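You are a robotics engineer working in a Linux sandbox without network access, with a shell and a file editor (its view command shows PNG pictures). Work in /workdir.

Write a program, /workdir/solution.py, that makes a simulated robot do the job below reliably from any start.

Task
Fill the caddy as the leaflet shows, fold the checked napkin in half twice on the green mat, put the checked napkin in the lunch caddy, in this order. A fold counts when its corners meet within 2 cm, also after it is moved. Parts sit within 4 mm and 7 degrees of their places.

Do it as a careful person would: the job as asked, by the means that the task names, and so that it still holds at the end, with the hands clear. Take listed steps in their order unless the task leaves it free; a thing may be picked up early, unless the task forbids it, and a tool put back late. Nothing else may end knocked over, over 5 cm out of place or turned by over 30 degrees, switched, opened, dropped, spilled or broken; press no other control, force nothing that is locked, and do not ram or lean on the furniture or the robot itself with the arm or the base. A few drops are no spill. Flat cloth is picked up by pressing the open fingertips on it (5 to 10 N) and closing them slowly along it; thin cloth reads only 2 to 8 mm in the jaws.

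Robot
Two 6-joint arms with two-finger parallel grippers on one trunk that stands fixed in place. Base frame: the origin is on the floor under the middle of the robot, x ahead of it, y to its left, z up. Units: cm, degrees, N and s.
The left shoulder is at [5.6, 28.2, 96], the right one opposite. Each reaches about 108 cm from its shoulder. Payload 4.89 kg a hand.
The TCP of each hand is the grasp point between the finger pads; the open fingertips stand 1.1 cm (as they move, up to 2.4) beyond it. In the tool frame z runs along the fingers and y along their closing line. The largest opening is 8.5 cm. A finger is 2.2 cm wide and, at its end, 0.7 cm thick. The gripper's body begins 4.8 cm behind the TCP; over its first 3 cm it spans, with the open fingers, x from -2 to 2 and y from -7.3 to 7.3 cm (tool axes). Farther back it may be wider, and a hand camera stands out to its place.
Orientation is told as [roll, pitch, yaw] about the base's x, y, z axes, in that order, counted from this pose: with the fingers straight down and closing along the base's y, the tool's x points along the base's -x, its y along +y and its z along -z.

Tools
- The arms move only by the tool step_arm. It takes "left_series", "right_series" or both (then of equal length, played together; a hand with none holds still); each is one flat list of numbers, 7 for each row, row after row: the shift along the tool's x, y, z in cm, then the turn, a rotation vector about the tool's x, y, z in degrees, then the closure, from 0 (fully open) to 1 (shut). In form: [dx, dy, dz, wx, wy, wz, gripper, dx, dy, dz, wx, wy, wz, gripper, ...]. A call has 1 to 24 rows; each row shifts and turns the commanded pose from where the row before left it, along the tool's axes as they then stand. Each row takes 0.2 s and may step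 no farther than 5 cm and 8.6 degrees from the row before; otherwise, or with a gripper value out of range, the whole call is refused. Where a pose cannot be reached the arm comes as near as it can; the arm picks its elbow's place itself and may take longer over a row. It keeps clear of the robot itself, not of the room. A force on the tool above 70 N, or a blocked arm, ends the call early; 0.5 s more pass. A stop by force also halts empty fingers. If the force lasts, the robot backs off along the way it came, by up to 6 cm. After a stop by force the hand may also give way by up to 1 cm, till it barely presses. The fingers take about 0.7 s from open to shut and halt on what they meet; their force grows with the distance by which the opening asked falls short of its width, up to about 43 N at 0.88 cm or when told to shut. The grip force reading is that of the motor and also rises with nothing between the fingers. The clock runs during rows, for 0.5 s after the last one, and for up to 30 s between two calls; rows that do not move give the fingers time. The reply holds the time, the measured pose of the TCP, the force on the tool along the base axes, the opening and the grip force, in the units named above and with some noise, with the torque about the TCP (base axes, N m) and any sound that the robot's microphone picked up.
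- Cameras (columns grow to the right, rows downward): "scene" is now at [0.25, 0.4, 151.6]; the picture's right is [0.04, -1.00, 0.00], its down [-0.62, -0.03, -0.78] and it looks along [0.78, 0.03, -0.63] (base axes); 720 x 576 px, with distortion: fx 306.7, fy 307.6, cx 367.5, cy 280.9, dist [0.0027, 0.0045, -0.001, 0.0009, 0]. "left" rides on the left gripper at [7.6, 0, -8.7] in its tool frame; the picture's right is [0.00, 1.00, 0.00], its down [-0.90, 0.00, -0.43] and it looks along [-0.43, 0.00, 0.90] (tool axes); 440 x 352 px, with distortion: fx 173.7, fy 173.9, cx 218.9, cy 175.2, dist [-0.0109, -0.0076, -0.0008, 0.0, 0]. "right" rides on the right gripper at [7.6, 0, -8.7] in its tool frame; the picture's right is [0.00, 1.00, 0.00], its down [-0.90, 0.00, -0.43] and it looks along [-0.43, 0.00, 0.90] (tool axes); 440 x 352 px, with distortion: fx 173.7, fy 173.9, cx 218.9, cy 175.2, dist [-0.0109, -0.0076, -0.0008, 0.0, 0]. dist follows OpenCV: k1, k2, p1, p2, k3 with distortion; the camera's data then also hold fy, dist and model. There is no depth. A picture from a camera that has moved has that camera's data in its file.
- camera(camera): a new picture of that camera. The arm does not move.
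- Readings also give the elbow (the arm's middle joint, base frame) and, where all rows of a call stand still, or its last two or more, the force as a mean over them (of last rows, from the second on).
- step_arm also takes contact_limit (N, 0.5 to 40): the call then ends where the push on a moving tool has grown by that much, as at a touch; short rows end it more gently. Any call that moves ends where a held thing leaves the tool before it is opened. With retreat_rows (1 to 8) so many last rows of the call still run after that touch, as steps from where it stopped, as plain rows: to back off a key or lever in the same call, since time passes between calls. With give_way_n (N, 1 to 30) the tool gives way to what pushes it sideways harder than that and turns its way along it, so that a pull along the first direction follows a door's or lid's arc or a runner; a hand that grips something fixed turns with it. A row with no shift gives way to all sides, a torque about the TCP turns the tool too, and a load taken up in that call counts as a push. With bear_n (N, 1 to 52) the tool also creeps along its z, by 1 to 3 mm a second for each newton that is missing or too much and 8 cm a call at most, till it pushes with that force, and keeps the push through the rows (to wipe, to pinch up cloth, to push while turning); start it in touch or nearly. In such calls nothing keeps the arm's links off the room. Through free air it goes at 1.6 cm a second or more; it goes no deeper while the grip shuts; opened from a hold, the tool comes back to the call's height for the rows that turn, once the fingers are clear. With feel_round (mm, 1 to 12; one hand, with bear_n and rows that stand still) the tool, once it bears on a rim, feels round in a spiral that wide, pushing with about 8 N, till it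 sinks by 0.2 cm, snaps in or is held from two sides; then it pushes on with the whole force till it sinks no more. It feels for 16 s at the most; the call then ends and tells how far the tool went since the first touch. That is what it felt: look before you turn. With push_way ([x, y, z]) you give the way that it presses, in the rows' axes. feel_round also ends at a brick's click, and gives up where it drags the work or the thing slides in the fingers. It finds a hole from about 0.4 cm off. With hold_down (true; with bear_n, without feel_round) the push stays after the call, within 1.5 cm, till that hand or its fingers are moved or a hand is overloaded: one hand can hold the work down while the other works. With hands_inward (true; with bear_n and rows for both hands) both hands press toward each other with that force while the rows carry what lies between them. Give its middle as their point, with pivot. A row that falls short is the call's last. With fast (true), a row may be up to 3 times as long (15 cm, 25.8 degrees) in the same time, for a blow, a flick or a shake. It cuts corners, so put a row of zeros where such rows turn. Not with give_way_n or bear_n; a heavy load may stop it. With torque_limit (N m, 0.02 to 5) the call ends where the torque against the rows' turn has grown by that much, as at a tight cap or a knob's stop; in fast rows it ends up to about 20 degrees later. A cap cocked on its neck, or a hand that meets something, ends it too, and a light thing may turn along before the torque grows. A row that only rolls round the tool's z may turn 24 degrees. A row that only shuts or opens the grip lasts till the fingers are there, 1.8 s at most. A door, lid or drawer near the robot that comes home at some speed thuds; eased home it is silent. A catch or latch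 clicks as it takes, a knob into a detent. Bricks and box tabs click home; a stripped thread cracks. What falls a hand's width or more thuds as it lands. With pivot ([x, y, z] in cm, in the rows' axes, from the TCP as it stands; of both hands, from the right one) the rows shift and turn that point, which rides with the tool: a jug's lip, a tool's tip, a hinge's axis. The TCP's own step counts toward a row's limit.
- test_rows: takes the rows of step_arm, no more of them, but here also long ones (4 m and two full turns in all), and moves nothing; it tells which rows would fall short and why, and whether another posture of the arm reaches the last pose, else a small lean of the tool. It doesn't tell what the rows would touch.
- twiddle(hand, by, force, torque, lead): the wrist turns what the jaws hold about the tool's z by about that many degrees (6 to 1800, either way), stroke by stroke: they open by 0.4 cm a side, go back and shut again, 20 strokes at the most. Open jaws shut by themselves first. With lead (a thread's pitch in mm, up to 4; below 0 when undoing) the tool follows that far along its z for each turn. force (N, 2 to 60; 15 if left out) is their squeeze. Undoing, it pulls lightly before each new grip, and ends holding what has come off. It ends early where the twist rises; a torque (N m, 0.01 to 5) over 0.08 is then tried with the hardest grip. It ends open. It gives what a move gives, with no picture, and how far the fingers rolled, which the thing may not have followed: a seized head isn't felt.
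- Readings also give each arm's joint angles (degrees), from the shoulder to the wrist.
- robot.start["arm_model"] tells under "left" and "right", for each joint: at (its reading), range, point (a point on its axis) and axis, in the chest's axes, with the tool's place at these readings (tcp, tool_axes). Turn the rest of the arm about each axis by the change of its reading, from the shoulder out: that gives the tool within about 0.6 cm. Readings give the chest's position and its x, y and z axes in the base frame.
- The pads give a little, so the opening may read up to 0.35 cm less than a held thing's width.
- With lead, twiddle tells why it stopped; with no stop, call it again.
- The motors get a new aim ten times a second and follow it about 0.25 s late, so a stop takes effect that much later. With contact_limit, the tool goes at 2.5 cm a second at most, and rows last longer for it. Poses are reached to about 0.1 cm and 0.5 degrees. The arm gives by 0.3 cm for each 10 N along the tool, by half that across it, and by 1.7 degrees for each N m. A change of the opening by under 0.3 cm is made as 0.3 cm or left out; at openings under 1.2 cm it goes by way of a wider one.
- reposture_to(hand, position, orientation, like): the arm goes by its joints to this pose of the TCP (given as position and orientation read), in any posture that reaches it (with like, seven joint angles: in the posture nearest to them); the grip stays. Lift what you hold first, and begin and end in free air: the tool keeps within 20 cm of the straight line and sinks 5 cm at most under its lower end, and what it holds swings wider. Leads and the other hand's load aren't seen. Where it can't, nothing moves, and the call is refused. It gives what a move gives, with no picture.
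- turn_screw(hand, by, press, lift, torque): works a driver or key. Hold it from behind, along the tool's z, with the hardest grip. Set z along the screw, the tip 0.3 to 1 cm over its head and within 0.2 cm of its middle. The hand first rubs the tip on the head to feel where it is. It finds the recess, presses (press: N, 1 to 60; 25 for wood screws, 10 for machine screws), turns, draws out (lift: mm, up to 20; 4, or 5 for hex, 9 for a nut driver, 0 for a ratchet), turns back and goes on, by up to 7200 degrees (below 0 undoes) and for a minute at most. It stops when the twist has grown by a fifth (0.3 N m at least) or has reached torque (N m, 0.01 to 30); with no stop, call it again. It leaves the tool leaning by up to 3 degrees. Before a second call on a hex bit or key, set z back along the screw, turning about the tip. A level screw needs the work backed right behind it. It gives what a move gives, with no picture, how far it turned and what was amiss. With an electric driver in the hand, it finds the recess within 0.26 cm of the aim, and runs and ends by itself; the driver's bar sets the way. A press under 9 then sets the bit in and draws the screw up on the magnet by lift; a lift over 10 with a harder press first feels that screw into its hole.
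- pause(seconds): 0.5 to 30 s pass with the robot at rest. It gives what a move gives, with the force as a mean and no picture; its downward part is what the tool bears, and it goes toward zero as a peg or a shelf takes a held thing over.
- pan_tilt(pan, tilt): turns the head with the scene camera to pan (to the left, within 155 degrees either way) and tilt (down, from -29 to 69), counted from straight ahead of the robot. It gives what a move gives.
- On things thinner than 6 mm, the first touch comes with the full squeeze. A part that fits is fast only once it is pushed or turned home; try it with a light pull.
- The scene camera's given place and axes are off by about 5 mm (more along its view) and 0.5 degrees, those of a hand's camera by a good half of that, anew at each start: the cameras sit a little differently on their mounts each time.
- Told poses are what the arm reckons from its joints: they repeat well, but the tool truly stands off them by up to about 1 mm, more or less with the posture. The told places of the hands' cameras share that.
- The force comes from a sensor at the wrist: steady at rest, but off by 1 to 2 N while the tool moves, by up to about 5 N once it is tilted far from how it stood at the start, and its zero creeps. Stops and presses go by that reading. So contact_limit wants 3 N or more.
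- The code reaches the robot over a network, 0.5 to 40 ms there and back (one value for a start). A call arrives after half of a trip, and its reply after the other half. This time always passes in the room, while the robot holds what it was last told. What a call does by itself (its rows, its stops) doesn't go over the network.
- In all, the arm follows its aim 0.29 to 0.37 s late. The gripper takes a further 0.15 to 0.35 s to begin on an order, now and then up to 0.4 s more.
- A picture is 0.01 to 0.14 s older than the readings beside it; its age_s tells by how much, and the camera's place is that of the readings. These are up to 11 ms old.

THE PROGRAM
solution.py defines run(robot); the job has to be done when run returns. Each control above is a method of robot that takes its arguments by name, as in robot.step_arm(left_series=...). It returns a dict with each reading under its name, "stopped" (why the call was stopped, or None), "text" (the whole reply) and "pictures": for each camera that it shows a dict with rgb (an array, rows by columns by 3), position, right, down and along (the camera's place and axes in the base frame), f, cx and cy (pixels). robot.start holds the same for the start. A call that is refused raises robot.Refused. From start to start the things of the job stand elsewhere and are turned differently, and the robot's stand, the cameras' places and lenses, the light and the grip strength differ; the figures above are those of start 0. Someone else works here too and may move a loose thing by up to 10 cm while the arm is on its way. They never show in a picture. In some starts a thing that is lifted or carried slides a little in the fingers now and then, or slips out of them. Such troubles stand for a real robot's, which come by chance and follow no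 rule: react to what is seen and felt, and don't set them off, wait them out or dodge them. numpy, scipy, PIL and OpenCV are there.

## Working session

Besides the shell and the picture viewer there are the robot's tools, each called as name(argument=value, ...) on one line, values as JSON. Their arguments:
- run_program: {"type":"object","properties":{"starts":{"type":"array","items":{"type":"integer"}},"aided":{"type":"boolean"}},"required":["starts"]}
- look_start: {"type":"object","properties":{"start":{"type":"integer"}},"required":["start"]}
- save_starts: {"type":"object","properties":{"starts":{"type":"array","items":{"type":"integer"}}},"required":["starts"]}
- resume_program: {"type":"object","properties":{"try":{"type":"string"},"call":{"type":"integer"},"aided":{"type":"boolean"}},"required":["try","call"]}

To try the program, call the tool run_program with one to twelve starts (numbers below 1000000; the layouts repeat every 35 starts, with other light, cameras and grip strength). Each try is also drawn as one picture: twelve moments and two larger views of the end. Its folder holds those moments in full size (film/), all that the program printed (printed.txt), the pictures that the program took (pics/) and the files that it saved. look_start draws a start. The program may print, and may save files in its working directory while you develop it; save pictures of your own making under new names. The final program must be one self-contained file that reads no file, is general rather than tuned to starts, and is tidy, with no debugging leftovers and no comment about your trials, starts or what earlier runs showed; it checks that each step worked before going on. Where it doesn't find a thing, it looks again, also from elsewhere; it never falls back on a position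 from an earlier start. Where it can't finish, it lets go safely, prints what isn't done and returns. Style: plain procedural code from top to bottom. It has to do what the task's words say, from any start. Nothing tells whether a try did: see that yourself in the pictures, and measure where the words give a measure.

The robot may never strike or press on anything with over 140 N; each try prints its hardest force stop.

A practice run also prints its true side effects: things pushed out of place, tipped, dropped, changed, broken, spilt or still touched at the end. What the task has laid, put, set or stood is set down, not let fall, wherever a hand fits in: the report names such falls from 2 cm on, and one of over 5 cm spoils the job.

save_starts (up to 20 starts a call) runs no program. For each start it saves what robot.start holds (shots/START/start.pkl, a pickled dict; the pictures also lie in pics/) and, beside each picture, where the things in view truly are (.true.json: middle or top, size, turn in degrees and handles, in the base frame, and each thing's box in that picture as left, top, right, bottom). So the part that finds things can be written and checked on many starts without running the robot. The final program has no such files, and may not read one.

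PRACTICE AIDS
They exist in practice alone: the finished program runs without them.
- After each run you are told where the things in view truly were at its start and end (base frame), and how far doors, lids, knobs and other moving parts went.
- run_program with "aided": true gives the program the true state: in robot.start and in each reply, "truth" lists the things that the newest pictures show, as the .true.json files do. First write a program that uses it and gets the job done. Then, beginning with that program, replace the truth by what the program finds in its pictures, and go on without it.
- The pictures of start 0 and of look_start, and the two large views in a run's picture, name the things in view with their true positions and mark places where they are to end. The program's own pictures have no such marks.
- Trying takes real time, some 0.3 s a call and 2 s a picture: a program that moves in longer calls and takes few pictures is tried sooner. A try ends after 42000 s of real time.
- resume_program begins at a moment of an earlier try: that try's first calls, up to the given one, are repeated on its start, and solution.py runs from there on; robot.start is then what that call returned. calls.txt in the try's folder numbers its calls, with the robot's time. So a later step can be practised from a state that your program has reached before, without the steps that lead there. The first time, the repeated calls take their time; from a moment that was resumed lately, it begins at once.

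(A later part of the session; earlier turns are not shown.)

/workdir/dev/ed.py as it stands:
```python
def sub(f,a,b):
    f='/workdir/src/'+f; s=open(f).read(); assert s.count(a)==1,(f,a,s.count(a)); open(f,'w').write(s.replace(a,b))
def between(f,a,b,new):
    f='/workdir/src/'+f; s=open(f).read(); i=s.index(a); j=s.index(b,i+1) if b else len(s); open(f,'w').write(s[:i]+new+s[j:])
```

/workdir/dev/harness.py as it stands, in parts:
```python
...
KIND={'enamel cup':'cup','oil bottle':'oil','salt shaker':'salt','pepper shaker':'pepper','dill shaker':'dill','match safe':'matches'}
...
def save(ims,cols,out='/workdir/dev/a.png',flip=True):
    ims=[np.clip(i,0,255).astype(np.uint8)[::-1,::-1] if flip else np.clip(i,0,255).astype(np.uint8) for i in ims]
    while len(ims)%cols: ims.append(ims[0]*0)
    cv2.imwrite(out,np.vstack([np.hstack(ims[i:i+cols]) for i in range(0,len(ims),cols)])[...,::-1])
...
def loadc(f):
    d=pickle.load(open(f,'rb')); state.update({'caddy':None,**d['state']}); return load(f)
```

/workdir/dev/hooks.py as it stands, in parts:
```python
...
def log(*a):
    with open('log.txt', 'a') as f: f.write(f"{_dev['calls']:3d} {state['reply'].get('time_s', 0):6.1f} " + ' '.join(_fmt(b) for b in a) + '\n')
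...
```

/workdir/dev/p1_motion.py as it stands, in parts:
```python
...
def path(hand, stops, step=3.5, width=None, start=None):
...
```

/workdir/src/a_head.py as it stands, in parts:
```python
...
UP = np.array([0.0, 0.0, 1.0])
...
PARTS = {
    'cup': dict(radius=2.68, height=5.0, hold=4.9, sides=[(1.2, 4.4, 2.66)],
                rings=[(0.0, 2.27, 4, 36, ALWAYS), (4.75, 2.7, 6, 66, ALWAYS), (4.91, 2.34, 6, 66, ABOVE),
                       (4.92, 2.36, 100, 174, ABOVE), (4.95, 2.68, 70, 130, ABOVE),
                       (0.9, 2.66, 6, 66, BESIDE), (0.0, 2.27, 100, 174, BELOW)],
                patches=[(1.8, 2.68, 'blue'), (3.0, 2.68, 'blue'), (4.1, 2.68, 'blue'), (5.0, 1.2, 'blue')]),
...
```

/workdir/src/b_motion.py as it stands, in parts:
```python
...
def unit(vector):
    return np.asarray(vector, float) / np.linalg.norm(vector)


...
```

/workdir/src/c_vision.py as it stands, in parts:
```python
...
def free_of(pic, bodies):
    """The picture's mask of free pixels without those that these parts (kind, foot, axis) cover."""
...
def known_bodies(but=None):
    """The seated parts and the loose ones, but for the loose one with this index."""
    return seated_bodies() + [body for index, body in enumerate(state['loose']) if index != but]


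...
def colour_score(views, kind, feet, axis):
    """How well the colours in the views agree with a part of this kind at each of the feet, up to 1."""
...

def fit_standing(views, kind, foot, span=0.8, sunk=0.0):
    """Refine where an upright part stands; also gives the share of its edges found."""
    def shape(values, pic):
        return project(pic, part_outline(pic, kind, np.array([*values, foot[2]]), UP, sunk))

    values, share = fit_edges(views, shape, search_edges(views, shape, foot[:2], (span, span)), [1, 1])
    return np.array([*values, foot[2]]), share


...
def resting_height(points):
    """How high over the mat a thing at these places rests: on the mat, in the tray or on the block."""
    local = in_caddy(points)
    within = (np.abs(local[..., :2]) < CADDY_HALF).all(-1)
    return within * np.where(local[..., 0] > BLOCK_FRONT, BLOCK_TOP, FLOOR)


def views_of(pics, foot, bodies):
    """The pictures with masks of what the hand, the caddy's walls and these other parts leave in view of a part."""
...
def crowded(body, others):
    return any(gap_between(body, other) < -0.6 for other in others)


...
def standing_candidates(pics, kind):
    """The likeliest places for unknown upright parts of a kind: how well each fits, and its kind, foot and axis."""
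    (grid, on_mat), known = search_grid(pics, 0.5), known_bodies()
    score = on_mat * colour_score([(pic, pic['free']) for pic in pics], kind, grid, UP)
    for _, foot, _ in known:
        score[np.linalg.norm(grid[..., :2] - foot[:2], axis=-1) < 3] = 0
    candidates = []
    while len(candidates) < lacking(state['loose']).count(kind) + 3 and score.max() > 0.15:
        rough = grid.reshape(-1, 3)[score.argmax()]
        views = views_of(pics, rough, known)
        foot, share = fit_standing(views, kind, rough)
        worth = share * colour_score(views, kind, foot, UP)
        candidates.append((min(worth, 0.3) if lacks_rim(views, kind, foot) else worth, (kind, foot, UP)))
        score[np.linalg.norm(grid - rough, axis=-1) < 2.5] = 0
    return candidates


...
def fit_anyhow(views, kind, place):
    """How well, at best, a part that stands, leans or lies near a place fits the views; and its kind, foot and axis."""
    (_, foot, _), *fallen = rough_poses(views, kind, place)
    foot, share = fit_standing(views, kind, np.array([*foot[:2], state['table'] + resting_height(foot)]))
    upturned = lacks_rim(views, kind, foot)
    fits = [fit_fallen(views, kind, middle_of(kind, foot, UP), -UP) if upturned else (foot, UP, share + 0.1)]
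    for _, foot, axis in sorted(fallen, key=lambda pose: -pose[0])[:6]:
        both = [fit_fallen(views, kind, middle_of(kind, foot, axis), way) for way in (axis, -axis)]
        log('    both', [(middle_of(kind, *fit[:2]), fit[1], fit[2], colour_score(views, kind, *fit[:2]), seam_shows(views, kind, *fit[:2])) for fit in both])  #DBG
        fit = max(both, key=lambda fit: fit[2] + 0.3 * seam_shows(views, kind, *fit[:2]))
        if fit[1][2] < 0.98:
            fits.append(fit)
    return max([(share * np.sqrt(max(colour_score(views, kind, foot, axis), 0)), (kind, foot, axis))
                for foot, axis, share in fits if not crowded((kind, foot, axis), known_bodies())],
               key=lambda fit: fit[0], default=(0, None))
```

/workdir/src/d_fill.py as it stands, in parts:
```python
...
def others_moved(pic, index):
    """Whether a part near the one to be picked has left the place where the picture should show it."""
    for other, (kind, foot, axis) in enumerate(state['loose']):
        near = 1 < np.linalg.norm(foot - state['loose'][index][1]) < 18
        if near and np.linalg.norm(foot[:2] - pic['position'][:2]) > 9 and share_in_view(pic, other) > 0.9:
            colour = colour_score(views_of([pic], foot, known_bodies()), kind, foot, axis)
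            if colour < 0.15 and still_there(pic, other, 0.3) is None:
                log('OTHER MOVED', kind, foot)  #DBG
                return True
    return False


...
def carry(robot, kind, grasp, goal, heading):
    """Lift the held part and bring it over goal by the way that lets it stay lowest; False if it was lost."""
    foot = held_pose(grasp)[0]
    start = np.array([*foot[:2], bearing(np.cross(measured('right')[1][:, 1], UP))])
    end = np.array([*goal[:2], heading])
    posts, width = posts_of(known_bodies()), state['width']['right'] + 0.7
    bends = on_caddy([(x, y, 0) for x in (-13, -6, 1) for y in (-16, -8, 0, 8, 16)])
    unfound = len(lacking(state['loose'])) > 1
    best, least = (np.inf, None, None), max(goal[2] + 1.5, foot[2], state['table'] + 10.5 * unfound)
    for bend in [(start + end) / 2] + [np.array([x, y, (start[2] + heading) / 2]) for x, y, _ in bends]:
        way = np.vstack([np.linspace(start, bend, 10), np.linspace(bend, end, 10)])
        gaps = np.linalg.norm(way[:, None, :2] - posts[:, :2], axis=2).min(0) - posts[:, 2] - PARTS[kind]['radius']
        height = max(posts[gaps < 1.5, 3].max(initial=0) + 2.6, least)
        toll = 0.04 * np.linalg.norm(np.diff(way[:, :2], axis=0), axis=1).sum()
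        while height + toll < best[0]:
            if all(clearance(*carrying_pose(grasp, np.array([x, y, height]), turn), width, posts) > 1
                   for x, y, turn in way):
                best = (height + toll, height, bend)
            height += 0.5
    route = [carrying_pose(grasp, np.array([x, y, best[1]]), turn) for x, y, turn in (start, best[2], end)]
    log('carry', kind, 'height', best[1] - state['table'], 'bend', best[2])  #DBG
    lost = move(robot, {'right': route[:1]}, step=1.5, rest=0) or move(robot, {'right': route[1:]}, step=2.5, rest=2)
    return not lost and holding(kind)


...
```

```bash
cd /workdir; cat > dev/fl.sh <<'E'
#!/bin/bash
# fl.sh dir kind [n]: the log from the last drop on
n=$(grep -n DROP $1/log.txt | tail -1 | cut -d: -f1); echo "== $1"
tail -n +$((n-1)) $1/log.txt | grep -E "DROP|carry|CLOSE|LIFT|ROLL|PUSH|STOP|HEARD|rest |set down|true $2.*tilt [1-9]" | awk '!(/ true / && $5 $6 $7 == p){print} / true /{p=$5 $6 $7}' | sed 's/rel \[[^]]*\]//; s/  */ /g' | cut -c1-125 | head -${3:-12}
E
chmod +x dev/fl.sh; for s in 708 713; do dev/fl.sh runs/059_start$s matches 16; done; for s in 711 714; do dev/fl.sh runs/059_start$s matches 7; done; dev/fl.sh runs/059_start712 cup 8
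```

```text
== runs/059_start708
310 584.4 carry matches height 6.60 bend [ 85.59 -34.94 54.98]
311 586.1 DROP at [ -2.93 -20.53 13.17]
316 594.2 true matches (82.40 -34.90 75.60) tilt 89 yaw -35.00
327 609.2 CLOSE matches [108.88 -33.88 73.95] -> [111.57 -35.84 76.69] [-0.51 0.82 0.26] 0.39
341 634.2 CLOSE matches [108.79 -33.81 73.95] -> [111.75 -36.56 76.73] [-0.7 0.54 0.46] 0.43
355 658.9 CLOSE matches [108.89 -33.69 73.95] -> [111.87 -36.61 76.61] [-0.71 0.52 0.47] 0.39
368 683.4 CLOSE matches [108.76 -33.86 73.95] -> [111.5 -37.03 74.96] [-0.75 0.66 0.07] 0.33
374 694.5 CLOSE matches [112.23 -32.39 73.95] -> [109.89 -35.81 75.19] [-0.68 0.74 -0.04] 0.35
387 718.7 CLOSE matches [108.87 -33.74 73.95] -> [111.83 -36.59 76.66] [-0.71 0.53 0.46] 0.42
400 743.0 CLOSE matches [108.71 -33.75 73.95] -> [111.88 -36.34 76.55] [-0.61 0.68 0.41] 0.32
407 755.2 CLOSE matches [110.37 -34.59 73.95] -> [111.2 -36.79 75. ] [-0.73 0.68 0.04] 0.35
421 780.3 CLOSE matches [108.66 -33.88 73.95] -> [110.51 -36.95 75.71] [-0.82 0.52 0.22] 0.33
421 780.3 LIFT matches [109.22 -36.5 77.22] heading 142.37 z [ 0.58 -0.17 -0.8 ] y [-0.59 -0.76 -0.27] 5.00
441 822.5 CLOSE matches [108.98 -34.04 73.95] -> [111.45 -36.93 74.85] [-0.76 0.65 0.09] 0.43
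455 847.4 CLOSE matches [109.01 -33.85 73.95] -> [109.82 -35.24 74.9 ] [-0.55 0.82 -0.15] 0.34
468 871.3 CLOSE matches [108.97 -34.01 73.95] -> [111.44 -36.94 74.79] [-0.72 0.69 0.03] 0.44
== runs/059_start713
361 695.8 carry matches height 6.60 bend [ 81.08 -29.44 54.95]
362 697.5 DROP at [ 6.49 -9.68 13.16]
367 706.9 true matches (89.00 -42.30 75.60) tilt 89 yaw -100.00
377 721.1 CLOSE matches [104.17 -28.82 73.98] -> [102.97 -30.26 76.93] [-0.27 -0.6 0.76] 0.38
377 721.1 LIFT matches [102.89 -30.44 77.16] heading 66.00 z [ 0.26 0.59 -0.77] y [-0.91 0.41 -0. ] 5.00
397 759.4 CLOSE matches [104.5 -28.65 73.98] -> [103.18 -28.53 77.78] [0. 0. 1.] 0.37
416 793.5 CLOSE matches [104.41 -28.78 73.98] -> [103.17 -28.52 77.78] [0. 0. 1.] 0.35
437 830.3 CLOSE matches [104.41 -28.77 73.98] -> [106.03 -31.47 74.85] [-0.7 0.71 -0.04] 0.39
451 855.4 CLOSE matches [104.44 -28.77 73.98] -> [106.32 -31.76 74.85] [-0.7 0.72 0.03] 0.37
464 879.7 CLOSE matches [104.47 -28.58 73.98] -> [103.65 -28.62 77.78] [0. 0. 1.] 0.36
480 907.0 CLOSE matches [104.52 -28.72 73.98] -> [103.14 -28.57 77.78] [0. 0. 1.] 0.38
500 942.4 CLOSE matches [103.4 -28.34 73.98] -> [106.31 -31.89 75.02] [-0.66 0.74 -0.1 ] 0.40
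514 967.5 CLOSE matches [104.5 -28.8 73.98] -> [103.16 -30.29 76.94] [-0.23 -0.62 0.75] 0.37
514 967.5 LIFT matches [103.09 -30.47 77.16] heading -103.96 z [ 0.22 0.6 -0.77] y [ 0.97 -0.24 0.09] 5.00
534 1012.5 CLOSE matches [104.02 -28.67 73.98] -> [103.07 -30.05 77.08] [-0.27 -0.58 0.77] 0.41
534 1012.5 LIFT matches [102.99 -30.22 77.31] heading 66.00 z [ 0.26 0.59 -0.77] y [-0.91 0.41 -0. ] 5.00
== runs/059_start711
221 429.8 carry matches height 6.60 bend [ 80.46 -40.24 54.8 ]
222 431.5 DROP at [ -0.02 -17.25 13.24]
224 434.0 HEARD (heard: thud)
238 455.5 CLOSE matches [107.48 -40.06 74.02] -> [107.35 -38.75 78.36] [-0.51 0.45 0.74] 0.29
245 468.2 CLOSE matches [ 88.36 -31.01 76.92] -> [ 87.59 -30.37 80. ] [-0.29 0.2 0.94] 0.29
247 475.8 true matches (55.10 -58.10 2.10) tilt 89 yaw 83.00
251 480.5 CLOSE matches [ 65.47 -14.12 76.18] -> [ 68. -13.66 76.61] [-0.97 -0.06 0.22] 0.17
== runs/059_start714
483 909.3 carry matches height 6.60 bend [ 78.5 -39.9 54.93]
484 910.9 DROP at [ 3. -12.5 13.18]
486 914.1 HEARD (heard: thud)
489 920.0 true matches (54.20 -58.20 2.10) tilt 89 yaw 87.00
499 933.1 CLOSE matches [ 88.13 -30.88 76.74] -> [ 88.21 -31.27 80.54] [0. 0. 1.] 0.32
507 945.9 CLOSE matches [105.81 -38.32 73.84] -> [105.86 -41.61 75.99] [-0.64 0.72 0.28] 0.34
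507 945.9 LIFT matches [105.41 -41.09 76.55] heading 130.00 z [ 0.41 -0.49 -0.77] y [-0.77 -0.64 -0. ] 5.00
== runs/059_start712
 22 37.0 carry cup height 9.30 bend [81.5 -5.72 9.87]
 23 39.1 DROP at [ 1.09 17.18 14.16]
 27 46.8 true cup (81.00 -7.40 81.00) tilt 33 yaw -111.00
 37 61.7 CLOSE cup [85.88 -4.09 76.69] -> [84.99 -6.39 80.72] [-0.93 -0.29 0.22] 0.14
 43 72.4 CLOSE cup [83.08 1.51 76.69] -> [81.84 2.89 76.2 ] [ 0.05 -0.13 -0.99] 0.01
 49 83.3 CLOSE cup [87.88 4.71 76.69] -> [88.84 5.65 77.19] [ 0.16 -0.98 -0.12] 0.00
 55 95.1 CLOSE pepper [89.4 -5.57 74.01] -> [89.51 -5.55 77.36] [0. 0. 1.] 0.66
 67 116.2 CLOSE cup [87.88 -8.49 76.69] -> [85.71 -8.07 75.95] [-0.96 -0.22 0.19] 0.13
```

```bash
cd /workdir; grep -E "suspect" runs/059_start708/log.txt | tail -n 6 | cut -c1-90;  grep -E "suspect matches" runs/059_start713/log.txt | head -n 3 | cut -c1-90; cat > dev/t73.py <<'E'
exec(open('/workdir/dev/harness.py').read())
ims=[]
for d,ns in (('059_start708',(316,327)),('059_start713',(367,377))):
    for n in ns:
        p=loadc(f'/workdir/runs/{d}/c{n:03d}.pkl'); ims.append(p['rgb'])
save(ims,4,flip=False)
E
python3 dev/t73.py; grep -E "PLAN|LIFT|PUSH|ROLL|STOP|HEARD|set down| grip |true cup.*tilt [1-9]" runs/059_start712/log.txt | awk '!(/ true / && $5 $6 $7 == p){print} / true /{p=$5 $6 $7}' | sed 's/rel \[[^]]*\]//; s/  */ /g' | cut -c1-100 | head -24
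```

```text
462  862.8   suspect matches [ 81.59 -36.31  75.51] 0.83
462  862.8   suspect matches [ 83.19 -31.91  75.51] 0.71
475  887.0   suspect matches [ 81.57 -36.31  75.51] 0.82
475  887.0   suspect matches [ 83.17 -31.91  75.51] 0.68
488  910.7   suspect matches [ 81.55 -36.32  75.51] 0.84
488  910.7   suspect matches [ 83.15 -31.92  75.51] 0.70
371  712.6   suspect matches [ 86.82 -41.8   75.54] 0.82
371  712.6   suspect matches [ 92.82 -43.    75.54] 0.38
391  751.0   suspect matches [ 86.4  -41.81  75.54] 0.74
 17 24.2 PLAN cup ([68.53 4.03 74.01] (20 10 10))
 22 37.0 grip 5.40 22.40
 27 46.8 true cup (81.00 -7.40 81.00) tilt 33 yaw -111.00
105 193.4 PLAN cup ([ 81.57 -48.77 74.01] (20 15 10))
110 204.2 grip 5.31 22.60
121 226.7 PLAN cup ([ 69.69 -40.75 74.01] (20 30 10))
126 237.5 grip 5.27 23.20
129 243.4 true cup (94.60 -23.10 86.90) tilt 1 yaw -92.00
135 256.4 true cup (81.00 -7.40 81.00) tilt 33 yaw -111.00
137 259.2 PLAN cup ([80.84 -6.86 74.01] (20 90 10))
141 267.1 true cup (81.30 -7.30 81.00) tilt 36 yaw -108.00
143 268.3 true cup (80.90 -7.30 81.00) tilt 35 yaw -108.00
143 268.3 true cup (81.00 -6.90 76.60) tilt 2 yaw -85.00
144 269.8 grip 6.68 18.60
149 278.7 true cup (81.00 -6.90 81.00) tilt 36 yaw -98.00
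227 425.6 PLAN cup ([80.77 -6.27 74.01] (20 -50 10))
234 438.5 grip 5.40 22.90
237 443.4 true cup (95.10 -15.50 91.50) tilt 35 yaw -32.00
243 454.6 true cup (95.00 -15.60 85.70) tilt 36 yaw -33.00
254 473.8 true cup (95.50 -16.40 85.70) tilt 42 yaw -40.00
254 473.8 true cup (94.80 -16.10 81.30) tilt 3 yaw -16.00
254 473.8 true cup (94.60 -15.80 77.20) tilt 3 yaw -88.00
256 475.8 true cup (107.70 -35.70 77.20) tilt 30 yaw -97.00
256 475.8 true cup (93.50 -6.60 76.70) tilt 90 yaw -5.00
```

View /workdir/dev/a.png

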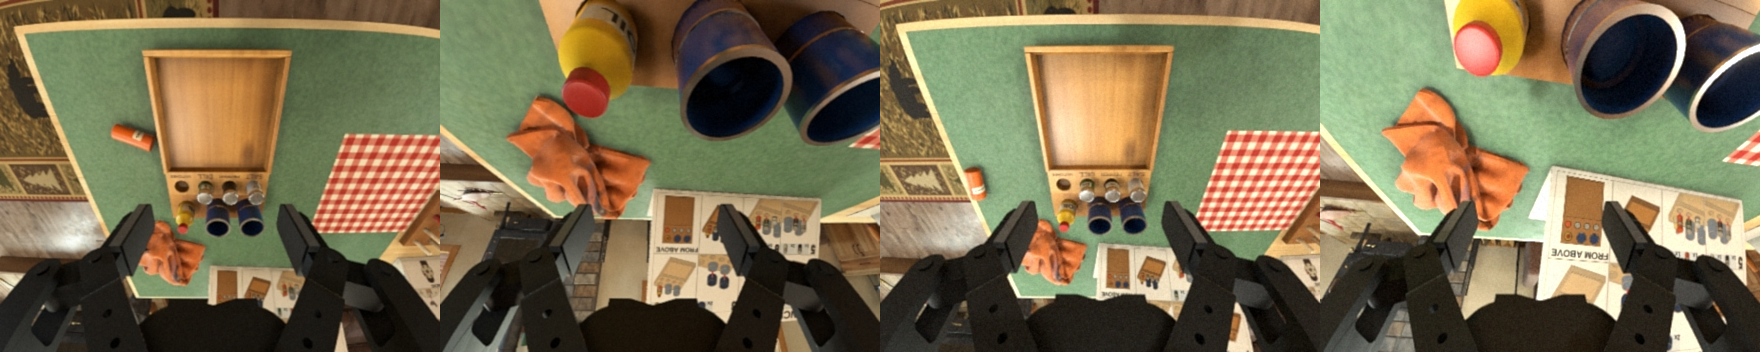

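```bash
cd /workdir; cat > dev/t74.py <<'E'
exec(open('/workdir/dev/harness.py').read())
import re,os,collections
def around(views,kind,foot,axis):
    shares=[]
    for pic,free in views:
        outside=free_of(pic,[(kind,foot,axis)])
        own=(pic['free']>outside).astype(np.uint8)
        dist=cv2.distanceTransform(1-own,cv2.DIST_L2,3)*np.linalg.norm(foot-pic['position'])/pic['f']
        band=(dist>0.3)&(dist<2)&(free>0)
        shares.append(pic['colours'][PARTS[kind]['patches'][0][2]][band])
    return np.concatenate(shares).sum()/max(sum(map(len,shares)),1)
res=collections.defaultdict(list)
for d in sorted(glob.glob('/workdir/runs/0[3-5]*_start*')):
    if not os.path.exists(d+'/log.txt'): continue
    fs=sorted(glob.glob(d+'/c*.pkl'),key=lambda f:int(f.split('/c')[-1][:-4])); ns=[int(f.split('/c')[-1][:-4]) for f in fs]; seen=collections.Counter()
    for l in open(d+'/log.txt'):
        m=re.match(r'\s*(\d+)\s+\S+ CLOSE (\w+) \[(.*?)\] -> \[(.*?)\] \[(.*?)\] (\S+)',l)
        if not m or float(m[6])<0.3: continue
        n,kind=int(m[1]),m[2]; mid=np.array(m[4].split(),float); axis=unit(np.array(m[5].split(),float))
        key=(kind,*np.round(mid[:2]/4)); seen[key]+=1
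        if seen[key]>3 or n not in ns: continue
        i=ns.index(n)
        try: pics=[loadc(f) for f in fs[i-2:i+1]]
        except Exception as e: continue
        tr=[np.array(t['centre']) for p in pics for t in p['truth'] if KIND.get(t['name'])==kind and 'centre' in t]
        if not any(p['truth'] for p in pics): continue
        ok=any(np.linalg.norm(c-mid)<2 for c in tr)
        foot=mid-axis*PARTS[kind]['height']/2
        res[kind,ok].append(round(float(around(views_of(pics,mid,known_bodies()),kind,foot,axis)),2))
for k in sorted(res): v=sorted(res[k]); print(k,len(v),'low',v[:8],'high',v[-6:])
E
time python3 dev/t74.py
```

```text
('cup', False) 1 low [0.0] high [0.0]
('cup', True) 95 low [0.0, 0.0, 0.0, 0.0, 0.0, 0.0, 0.0, 0.0] high [0.07, 0.07, 0.08, 0.11, 0.11, 0.12]
('dill', True) 24 low [0.0, 0.0, 0.0, 0.0, 0.0, 0.0, 0.0, 0.0] high [0.01, 0.01, 0.01, 0.01, 0.01, 0.01]
('matches', False) 44 low [0.03, 0.04, 0.07, 0.08, 0.26, 0.29, 0.3, 0.31] high [0.59, 0.62, 0.63, 0.63, 0.66, 0.66]
('matches', True) 19 low [0.0, 0.0, 0.0, 0.0, 0.0, 0.0, 0.0, 0.0] high [0.01, 0.01, 0.04, 0.06, 0.07, 0.14]
('oil', False) 1 low [0.01] high [0.01]
('oil', True) 13 low [0.0, 0.0, 0.0, 0.0, 0.0, 0.0, 0.0, 0.01] high [0.01, 0.01, 0.01, 0.07, 0.12, 0.16]
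('pepper', True) 32 low [0.0, 0.01, 0.01, 0.01, 0.01, 0.03, 0.03, 0.03] high [0.11, 0.2, 0.2, 0.21, 0.22, 0.22]
('salt', True) 50 low [0.01, 0.02, 0.02, 0.02, 0.02, 0.03, 0.03, 0.03] high [0.1, 0.1, 0.1, 0.17, 0.19, 0.19]
real	1m32.743s
user	1m31.060s
sys	0m0.674s
```

```bash
cd /workdir; python3 - <<'E'
exec(open('/workdir/dev/ed.py').read())
sub('c_vision.py','def fit_standing(','''def stands_out(views, kind, foot, axis):
    """From 0 to 1: how surely a part's colour ends at its outline, where a larger thing of that colour would go on."""
    around = []
    for pic, free in views:
        outside = 1 - pic['free'] + free_of(pic, [(kind, foot, axis)])
        away = cv2.distanceTransform(outside, cv2.DIST_L2, 3) * np.linalg.norm(foot - pic['position']) / pic['f']
        around.extend(pic['colours'][PARTS[kind]['patches'][0][2]][(away > 0.3) & (away < 2) & (free > 0)])
    return np.clip((0.41 - np.sum(around) / max(len(around), 1)) / 0.2, 0, 1)


def fit_standing(''')
sub('c_vision.py',"        worth = share * colour_score(views, kind, foot, UP)\n","        worth = share * colour_score(views, kind, foot, UP) * stands_out(views, kind, foot, UP)\n")
sub('c_vision.py','''    return max([(share * np.sqrt(max(colour_score(views, kind, foot, axis), 0)), (kind, foot, axis))
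                for foot, axis, share in fits if not crowded((kind, foot, axis), known_bodies())],
''','''    bodies = [(share, (kind, foot, axis)) for foot, axis, share in fits]
    return max([(share * np.sqrt(max(colour_score(views, *body), 0)) * stands_out(views, *body), body)
                for share, body in bodies if not crowded(body, known_bodies())],
''')
sub('d_fill.py','''        toll = 0.04 * np.linalg.norm(np.diff(way[:, :2], axis=0), axis=1).sum()
''','''        over_mat = resting_height(way[1:]) == 0  # a part that drops there may roll off the table
        toll = np.linalg.norm(np.diff(way[:, :2], axis=0), axis=1) @ (0.02 + 0.06 * over_mat)
''')
E
cat > dev/t75.py <<'E'
exec(open('/workdir/dev/harness.py').read())
import re,os,collections
res=collections.defaultdict(list)
for d in sorted(glob.glob('/workdir/runs/04[56]_start*')+glob.glob('/workdir/runs/05[79]_start*')):
    fs=sorted(glob.glob(d+'/c*.pkl'),key=lambda f:int(f.split('/c')[-1][:-4])); ns=[int(f.split('/c')[-1][:-4]) for f in fs]; seen=collections.Counter(); last=None
    for l in open(d+'/log.txt'):
        m=re.match(r'\s*(\d+)\s+\S+\s+cand (\w+) \[(.*?)\] (\S+)',l)
        if not m: continue
        n,kind=int(m[1]),m[2]; foot=np.array(m[3].split(),float)
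        key=(kind,*np.round(foot[:2]/4)); seen[key]+=1
        if seen[key]>1 or n not in ns: continue
        i=ns.index(n)
        if last!=n: pics=[loadc(f) for f in fs[i-2:i+1]]; last=n
        tr=[np.array(t['centre']) for p in pics for t in p['truth'] if KIND.get(t['name'])==kind and 'centre' in t]
        ok=any(np.linalg.norm(c[:2]-foot[:2])<3 for c in tr)
        res[kind,ok].append((round(float(stands_out(views_of(pics,foot,known_bodies()),kind,foot,UP)),2),float(m[4])))
for k in sorted(res):
    v=sorted(res[k]); print(k,len(v),v[:5] if k[1] else sorted(round(a*b,2) for a,b in v)[-6:], '' if k[1] else max(b for a,b in v))
E
time python3 dev/t75.py; awk 'length>120' <(cat src/*.py | grep -v '#DBG')
```

```text
('cup', False) 3 [0.0, 0.05, 0.15] 0.15
('cup', True) 249 [(0.81, 0.17), (0.81, 0.19), (0.95, 0.14), (0.95, 0.16), (1.0, 0.14)] 
('dill', False) 1 [0.14] 0.14
('dill', True) 61 [(1.0, 0.14), (1.0, 0.15), (1.0, 0.16), (1.0, 0.16), (1.0, 0.17)] 
('matches', False) 34 [0.03, 0.05, 0.1, 0.12, 0.16, 0.21] 0.33
('matches', True) 57 [(1.0, 0.14), (1.0, 0.14), (1.0, 0.16), (1.0, 0.16), (1.0, 0.18)] 
('oil', True) 52 [(1.0, 0.14), (1.0, 0.15), (1.0, 0.52), (1.0, 0.54), (1.0, 0.58)] 
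('pepper', True) 57 [(1.0, 0.14), (1.0, 0.14), (1.0, 0.18), (1.0, 0.2), (1.0, 0.25)] 
('salt', False) 4 [0.07, 0.13, 0.16, 0.19] 0.19
('salt', True) 46 [(1.0, 0.15), (1.0, 0.15), (1.0, 0.16), (1.0, 0.16), (1.0, 0.21)] 
real	1m1.862s
user	1m1.099s
sys	0m0.488s
```

```bash
cd /workdir && ls && ls dev src && wc -l src/* && cat dev/mk.sh && cat dev/xv.py dev/xr.py
```

```text
__pycache__
dev
pics
runs
shots
solution.py
src
start0
dev:
a.png
b.png
base.py
c.png
colstat.py
crop.py
ed.py
ev.sh
final_027.py
final_036.py
final_049.py
fitdims.py
fl.sh
harness.py
held.pkl
hooks.py
judge.py
kin.py
last.py
lib.py
mk.sh
moments
mont.py
nlog.py
o1.txt
o2.txt
ortho.py
p1_motion.py
prof.py
rl.sh
sheet2.py
src_old1
src_old2
src_old3
src_old4
src_old5
src_old6
src_old7
src_old8
stage.py
stage2.py
summ.py
t.py
t1.py
t10.py
t11.py
t12.py
t13.py
t14.py
t15.py
t16.py
t17.py
t18.py
t19.py
t2.py
t20.py
t21.py
t22.py
t23.py
t24.py
t25.py
t26.py
t27.py
t28.py
t29.py
t3.py
t30.py
t31.py
t32.py
t33.py
t34.py
t35.py
t36.py
t37.py
t38.py
t4.py
t40.py
t41.py
t42.py
t43.py
t44.py
t45.py
t46.py
t47.py
t48.py
t49.py
t5.py
t51.py
t52.py
t53.py
t54.py
t55.py
t56.py
t57.py
t58.py
t59.py
t6.py
t60.py
t61.py
t62.py
t63.py
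t64.py
t65.py
t7.py
t70.py
t71.py
t72.py
t73.py
t74.py
t75.py
t8.py
t9.py
tray_shades.pkl
v1.png
v2.png
x0.py
x1.py
x2.py
x3.py
x4.py
x5.py
x6.py
x_cloth.py
x_fill.py
x_pinch.py
x_run.py
xc.py
xd.py
xn.py
xp.py
xr.py
xr1.py
xs.py
xt.py
xt1.py
xt2.py
xt3.py
xu.py
xv.py
zoom.py

src:
a_head.py
b_motion.py
c_vision.py
d_fill.py
e_napkin.py
z_run.py
   98 src/a_head.py
  170 src/b_motion.py
  542 src/c_vision.py
  526 src/d_fill.py
  361 src/e_napkin.py
   41 src/z_run.py
 1738 total
#!/bin/bash
# mk.sh dev [extra files] | final
cd /workdir
if [ "$1" = final ]; then cat src/[a-z]_*.py | grep -v '#DBG' > solution.py; else shift; cat src/[a-z]_*.py "$@" dev/hooks.py > solution.py; fi
python -m py_compile solution.py && wc -l solution.py


def run(robot):
    resume_state(robot, '/workdir/runs/057_start707/c116.pkl')
    survey(robot)
    while state['seated'] < 4 and seat_part(robot, *LEAFLET[state['seated']]):
        state['seated'] += 1
    print(state['seated'])
    let_go(robot)


def resume_state(robot, f):
    import pickle
    d = pickle.load(open(f, 'rb'))['state']
    state.update(d); state['reply'] = robot.start; state['first views'] = []
    state['width'] = {h: WIDE if reading(h, 'grip_width') > 8 else max(reading(h, 'grip_width'), 0) for h in HANDS}
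```

```bash
cd /workdir && cat src/a_head.py src/b_motion.py
```

```text
"""Fill the lunch caddy, fold the checked napkin twice and lay it in the caddy's tray.

Lengths are in cm, angles in degrees, places in the robot's base frame unless said otherwise.
"""
import functools
import itertools

import cv2
import numpy as np
from scipy.ndimage import gaussian_filter1d
from scipy.optimize import least_squares
from scipy.spatial.transform import Rotation

UP = np.array([0.0, 0.0, 1.0])
FINGERS_DOWN = np.diag([-1.0, 1.0, -1.0])
HANDS = ('left', 'right')
ARM_BASE = {'left': np.array([6.0, 42.0, 96.0]), 'right': np.array([6.0, -42.0, 96.0])}
WIDE = 8.5

# The caddy in its own frame: origin on the mat under its middle, x toward the end with the holes.
CADDY_HALF = np.array([17.5, 11.3])
RIM, BLOCK_TOP, FLOOR = 4.0, 2.9, 0.6
BLOCK_FRONT = 4.12
TRAY = list(itertools.product((0.8 - CADDY_HALF[0], BLOCK_FRONT), (0.8 - CADDY_HALF[1], CADDY_HALF[1] - 0.8)))
HOLES = {'left cup': (14.0, 7.38, 2.82), 'middle cup': (14.0, 0.0, 2.82), 'oil': (14.0, -7.38, 2.12),
         'salt': (7.92, 8.08, 1.68), 'pepper': (7.92, 2.69, 1.68), 'dill': (7.92, -2.69, 1.68),
         'matches': (7.92, -8.08, 1.68)}

# The right hand's place, in that frame, its tilt and its heading for a picture of the whole caddy.
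OVERVIEW = ((-6, 0, 28), 5, 0)

# The leaflet's steps: what goes into which hole, and how high its foot then stands.
LEAFLET = [('cup', 'left cup', FLOOR), ('cup', 'middle cup', FLOOR),
           ('cup', 'left cup', FLOOR + 4.1), ('cup', 'middle cup', FLOOR + 4.1), ('oil', 'oil', FLOOR),
           ('salt', 'salt', FLOOR), ('pepper', 'pepper', FLOOR), ('dill', 'dill', FLOOR),
           ('matches', 'matches', FLOOR)]

# Parts are round. hold: height of the grasp point over the foot; seam: height at which a cap or lid begins;
# sides: (from, to, radius); patches: (height, radius, colour); rings: (height, radius, from, to, whence) of edges,
# in degrees round from the side in view, that show to a camera between two heights along the part.
ALWAYS, ABOVE, BESIDE, BELOW = (-np.inf, np.inf), (8, np.inf), (-np.inf, 8), (-np.inf, -1)
SHAKER = dict(radius=1.56, height=6.7, hold=5.6, seam=5.4, sides=[(0.5, 5.2, 1.53), (5.7, 6.3, 1.52)],
              rings=[(0.03, 1.48, 6, 66, ALWAYS), (5.46, 1.56, 6, 66, ALWAYS), (6.58, 1.46, 100, 174, ABOVE),
                     (6.58, 1.46, 6, 66, BESIDE), (0.03, 1.48, 100, 174, BELOW)])
PARTS = {
    'cup': dict(radius=2.68, height=5.0, hold=4.9, sides=[(1.2, 4.4, 2.66)],
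                rings=[(0.0, 2.27, 4, 36, ALWAYS), (4.75, 2.7, 6, 66, ALWAYS), (4.91, 2.34, 6, 66, ABOVE),
                       (4.92, 2.36, 100, 174, ABOVE), (4.95, 2.68, 70, 130, ABOVE),
                       (0.9, 2.66, 6, 66, BESIDE), (0.0, 2.27, 100, 174, BELOW)],
                patches=[(1.8, 2.68, 'blue'), (3.0, 2.68, 'blue'), (4.1, 2.68, 'blue'), (5.0, 1.2, 'blue')]),
    'oil': dict(radius=2.0, height=9.7, hold=6.6, sides=[(0.6, 6.3, 1.97), (8.8, 9.5, 1.02)],
                rings=[(0.08, 1.93, 6, 66, ALWAYS), (8.51, 0.98, 10, 60, ALWAYS), (9.68, 0.96, 105, 170, ABOVE),
                       (9.68, 0.96, 10, 60, BESIDE), (0.08, 1.93, 100, 174, BELOW)],
                patches=[(1.2, 2.0, 'yellow'), (2.6, 2.0, 'yellow'), (7.1, 1.7, 'yellow'), (9.7, 0.3, 'red')]),
    'matches': dict(radius=1.6, height=7.6, hold=6.6, seam=6.0, sides=[(0.5, 5.8, 1.55), (6.3, 7.3, 1.63)],
                    rings=[(0.02, 1.5, 6, 66, ALWAYS), (7.48, 1.57, 100, 174, ABOVE),
                           (7.48, 1.57, 6, 66, BESIDE), (0.02, 1.5, 100, 174, BELOW)],
                    patches=[(1.0, 1.56, 'orange'), (2.0, 1.56, 'orange'), (3.1, 1.56, 'orange'),
                             (6.7, 1.65, 'orange')]),
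    **{kind: dict(SHAKER, patches=[(0.9, 1.56, colour), (1.8, 1.56, colour), (2.7, 1.56, colour), (6.6, 0.7, 'grey')])
       for kind, colour in (('salt', 'grey'), ('pepper', 'black'), ('dill', 'green'))}}

# The napkin's side; how far it hangs over the table's edge to be taken; how far in from its corners it is held.
NAPKIN, OVERHANG, INSET = 30.0, 2.2, 1.5

# A side that is let go unfurls farther than it reached into the jaws, by so many times the cloth's thickness.
UNFURL = 1.25

# The twice folded napkin rolls under the fingers that drag it, and ends about this far behind them.
LAG = 0.55

# Colours, each a line through shades: log of red/green, blue/green and brightness, against the mat's.
COLOURS = {'mat': ((0, 0, -0.8), (0, 0, 0.3)),
           'wood': ((0.25, -0.04, 0.45), (0.55, -0.35, 0.0)),
           'red': ((0.6, 0.17, 0.1), (1.3, 0.05, -0.5)),
           'grey': ((0.15, 0.09, -0.5), (0.25, 0.2, 0.7)),
           'blue': ((-0.05, 0.17, -0.8), (-0.1, 0.85, -1.6), (-0.2, 0.7, -0.4), (0.38, 0.35, -0.9)),
           'black': ((0.07, -0.05, -2.2), (0.07, -0.05, -1.2), (0.25, 0.21, -0.6), (0.43, 0.0, -1.4)),
           'green': ((-0.13, -0.17, -0.9), (-0.3, -0.45, -1.2), (-0.14, -0.24, -0.2)),
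           'yellow': ((0.1, -0.25, -0.8), (0.45, -1.3, -0.5), (0.28, -0.5, 0.3)),
           'orange': ((0.68, -0.3, -0.8), (1.05, -0.8, -0.6), (0.68, -0.2, 0.1))}

# Parts mirror the ground they rest on, so in the tray their colours are told against its wood.
TRAY_COLOURS = {'mat': ((-0.4, 0.15, -0.1), (-0.4, 0.15, 0.1)),
                'wood': ((-0.12, 0.2, 0.4), (0.03, -0.03, 0.0), (0.1, -0.2, -0.55)),
                'red': ((0.3, 0.35, -0.1), (0.9, 0.2, -0.8)),
                'grey': ((-0.03, 0.13, -0.6), (-0.15, 0.33, -0.1), (-0.3, 0.5, 0.5)),
                'blue': ((0.03, 0.3, -0.7), (-0.15, 0.75, -0.65), (-0.7, 0.9, -0.3), (-0.5, 1.0, -1.6)),
                'black': ((0.18, -0.3, -1.7), (0.08, -0.08, -1.15), (-0.15, 0.2, -1.4), (-0.25, 0.44, -0.6)),
                'green': ((-0.13, -0.3, -1.1), (-0.5, -0.35, -1.1), (-0.62, 0.05, -0.25)),
                'yellow': ((0.02, -0.45, -0.4), (0.05, -1.2, -0.8), (-0.15, -0.5, 0.1)),
                'orange': ((0.62, -0.95, -1.2), (0.4, -0.4, -0.5), (0.28, -0.08, 0.05))}

state = {}


class GiveUp(Exception):
    """The job can't be carried on safely."""


# ---------------------------------------------------------------- moving the arms

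def unit(vector):
    return np.asarray(vector, float) / np.linalg.norm(vector)


def turned(axis, angle):
    return Rotation.from_rotvec(np.asarray(axis, float) * angle, degrees=True).as_matrix()


def bearing(vector):
    return float(np.degrees(np.arctan2(vector[1], vector[0])))


def hand_axes(tilt=0.0, heading=0.0):
    """Tool axes with the fingers leaning by tilt toward heading and closing across that heading."""
    return Rotation.from_euler('yz', [-tilt, heading], degrees=True).as_matrix() @ FINGERS_DOWN


def reading(hand, name):
    return state['reply'][f'{hand}_{name}']


def measured(hand):
    axes = Rotation.from_euler('xyz', reading(hand, 'orientation'), degrees=True).as_matrix() @ FINGERS_DOWN
    return np.array(reading(hand, 'position'), float), axes


def tip_depth(width):
    """How far the fingertips stand beyond the grasp point at this opening."""
    return np.sqrt(5.75 ** 2 - (width / 2 - 0.57) ** 2) - 3.3


def forearm_end(hand, position, axes):
    """Where a pose puts the end of the forearm, seen from the upper arm's root; and the normal of the arm's plane."""
    wrist = position - 24.2 * axes[:, 2] - ARM_BASE[hand]
    offset = 13.4 if hand == 'right' else -13.4
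    swing = np.arctan2(wrist[1], wrist[0]) - np.arcsin(offset / max(np.hypot(*wrist[:2]), 14))
    normal = np.array([-np.sin(swing), np.cos(swing), 0])
    return wrist - offset * normal - 10 * unit(np.cross(axes[:, 2], normal)), normal


def spare_reach(hand, position, axes):
    """The length of arm that a pose leaves unused."""
    return 81.7 - np.linalg.norm(forearm_end(hand, position, axes)[0])


def comfortable(position, axes, rise):
    """Whether the right hand can take a pose and rise from it, its wrist well bent and clear of the things below."""
    end, normal = forearm_end('right', position, axes)
    return (min(spare_reach('right', position + way, axes) for way in (0, rise)) > 0.8
            and abs(axes[:, 2] @ normal) < 0.75 and ARM_BASE['right'][2] + end[2] > state['table'] + 14)


def within_reach(hand, position, axes):
    """The pose, drawn back toward the arm's base as far as is needed to reach it."""
    position = np.array(position, float)
    inward = unit((ARM_BASE[hand] - position) * [1, 1, 0])
    while spare_reach(hand, position, axes) < 1.0:
        position = position + 0.5 * inward
    return position, axes


def viewing_pose(hand, spot, distance, way=(-0.17, 0)):
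    """The most upright pose within reach from which a hand's camera sees a spot on the mat, that way off the tool."""
    for tilt in range(0, 46, 3):
        axes = hand_axes(tilt, bearing(spot - ARM_BASE[hand][:2]))
        position, ray = [*spot, state['table']] - axes @ [7.6, 0, -8.7], axes @ unit([*way, 1])
        position = position - ray * max(distance, (position[2] - state['table'] - 14) / ray[2])
        if spare_reach(hand, position, axes) > 1.5:
            break
    return position, axes


@functools.cache
def hand_balls(width):
    """Balls (x, y, z, radius in the tool frame) that cover the gripper and, last, its wrist and camera."""
    h, tip = width / 2, tip_depth(width)
    half = [(x, h + r, tip - back, r) for x in (-0.8, 0, 0.8)
            for back, r in ((0.3, 0.37), (1.0, 0.42), (1.8, 0.5), (2.6, 0.58), (3.4, 0.68))]
    half += [(x, h + 0.8, tip - 4.5, 0.7) for x in (-1.3, 0, 1.3)]
    half += [(x, h + 1.7, tip - 4.4, 0.7) for x in (-0.6, 0.6)]
    half += [(x, y, z, 0.75) for x in (-0.6, 0.6) for y, z in np.linspace((h + 2.5, tip - 5.1), (6.2, -7.8), 5)]
    half += [(x, y, z, 0.7) for x in (-1.3, 1.3) for y, z in np.linspace((h + 0.8, tip - 4.5), (1.3, -7.7), 5)]
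    body = [(0, 0, -7, 2.2), (0, 0, -10, 4.1), (0, 0, -14, 4.2), (0, 0, -19, 4.6), (8.2, 0, -10, 2.4), (5, 0, -11, 1.3)]
    return np.array(half + [(x, -y, z, r) for x, y, z, r in half] + body)


def underside(axes, width):
    """How far the hand reaches below its grasp point."""
    balls = hand_balls(width)
    return (balls[:, 3] - balls[:, :3] @ axes[2]).max()


def clearance(position, axes, width, posts):
    """The least gap between the hand and upright cylinders (x, y, radius, top)."""
    balls = hand_balls(width)
    centres = position + balls[:, :3] @ axes.T
    posts = np.array(posts, float).reshape(-1, 4)
    beside = np.linalg.norm(centres[:, None, :2] - posts[:, :2], axis=2) - posts[:, 2]
    above = centres[:, None, 2] - posts[:, 3]
    gap = np.hypot(np.maximum(beside, 0), np.maximum(above, 0)) + np.minimum(np.maximum(beside, above), 0)
    return (gap - balls[:, 3:]).min(initial=99.0)


def play(robot, ways, **options):
    """Run ways (hand: list of position, axes, opening) together; returns why they were stopped, or None."""
    last = {hand: measured(hand) for hand in ways}
    for first in range(0, len(next(iter(ways.values()))), 24):
        series = {}
        for hand, way in ways.items():
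            rows = []
            for position, axes, width in way[first:first + 24]:
                here, here_axes = last[hand]
                rows += [*here_axes.T @ (position - here),
                         *Rotation.from_matrix(here_axes.T @ axes).as_rotvec(degrees=True), 1 - width / WIDE]
                last[hand], state['width'][hand] = (position, axes), width
            series[f'{hand}_series'] = [float(number) for number in rows]
        state['reply'] = robot.step_arm(**series, **options)
        stop = state['reply']['stopped']
        if stop and 'as much as was asked' not in stop: log('STOP', stop)  #DBG
        if stop and ('passed its limit' in stop or 'blocked' in stop):
            raise GiveUp('an arm has run into something')
        for hand in ways:  #DBG
            if not stop and 'bear_n' not in options and np.linalg.norm(measured(hand)[0] - last[hand][0]) > 0.5: log('STRAYED', hand, measured(hand)[0] - last[hand][0], [l for l in state['reply']['text'].split('\n') if ': [' not in l and len(l) > 40])  #DBG
        if stop or any(np.linalg.norm(measured(hand)[0] - last[hand][0]) > 3 for hand in ways):
            return stop or 'a row fell short'
    return None


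def move(robot, routes, step=3.5, width=None, rest=1, **options):
    """Take each hand through its poses (hand: list of position, axes), all hands reaching theirs together."""
    ways = {hand: [] for hand in routes}
    last = {hand: measured(hand) for hand in routes}
    for poses in zip(*routes.values()):
        changes = {hand: (np.asarray(position, float) - last[hand][0],
                          Rotation.from_matrix(last[hand][1].T @ axes).as_rotvec(degrees=True))
                   for hand, (position, axes) in zip(routes, poses)}
        rows = max(max(np.linalg.norm(offset) / step, np.linalg.norm(turn) / 7.5) for offset, turn in changes.values())
        for hand, (offset, turn) in changes.items():
            position, axes = last[hand]
            opening = state['width'][hand] if width is None else width
            ways[hand] += [(position + offset * share, axes @ turned(turn, share), opening)
                           for share in np.linspace(0, 1, int(rows) + 2)[1:]]
            last[hand] = ways[hand][-1][:2]
    return play(robot, {hand: way + way[-1:] * rest for hand, way in ways.items()}, **options)


def shift(robot, hands, offset, **options):
    """Move the hands by an offset without turning them."""
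    return move(robot, {hand: [(measured(hand)[0] + offset, measured(hand)[1])] for hand in hands}, **options)


def set_jaws(robot, hands, widths, **options):
    return play(robot, {hand: [(*measured(hand), width) for width in widths] for hand in hands}, **options)


def travel(robot, hand, position, axes, width=None, height=15.0):
    """Go to a pose with an empty hand, at a height over the mat that clears everything on it."""
    here, here_axes = measured(hand)
    position, axes = within_reach(hand, position, axes)
    height += state['table']
    if here[2] < height - 1:
        move(robot, {hand: [within_reach(hand, [*here[:2], height], here_axes)]}, step=3.0, rest=0)
    route = [within_reach(hand, [*position[:2], height], axes)] if position[2] < height - 1 else []
    move(robot, {hand: route + [(position, axes)]}, step=4.0, width=width, rest=2)
    if np.linalg.norm(measured(hand)[0] - position) > 0.5:
        move(robot, {hand: [(position, axes)]})
```

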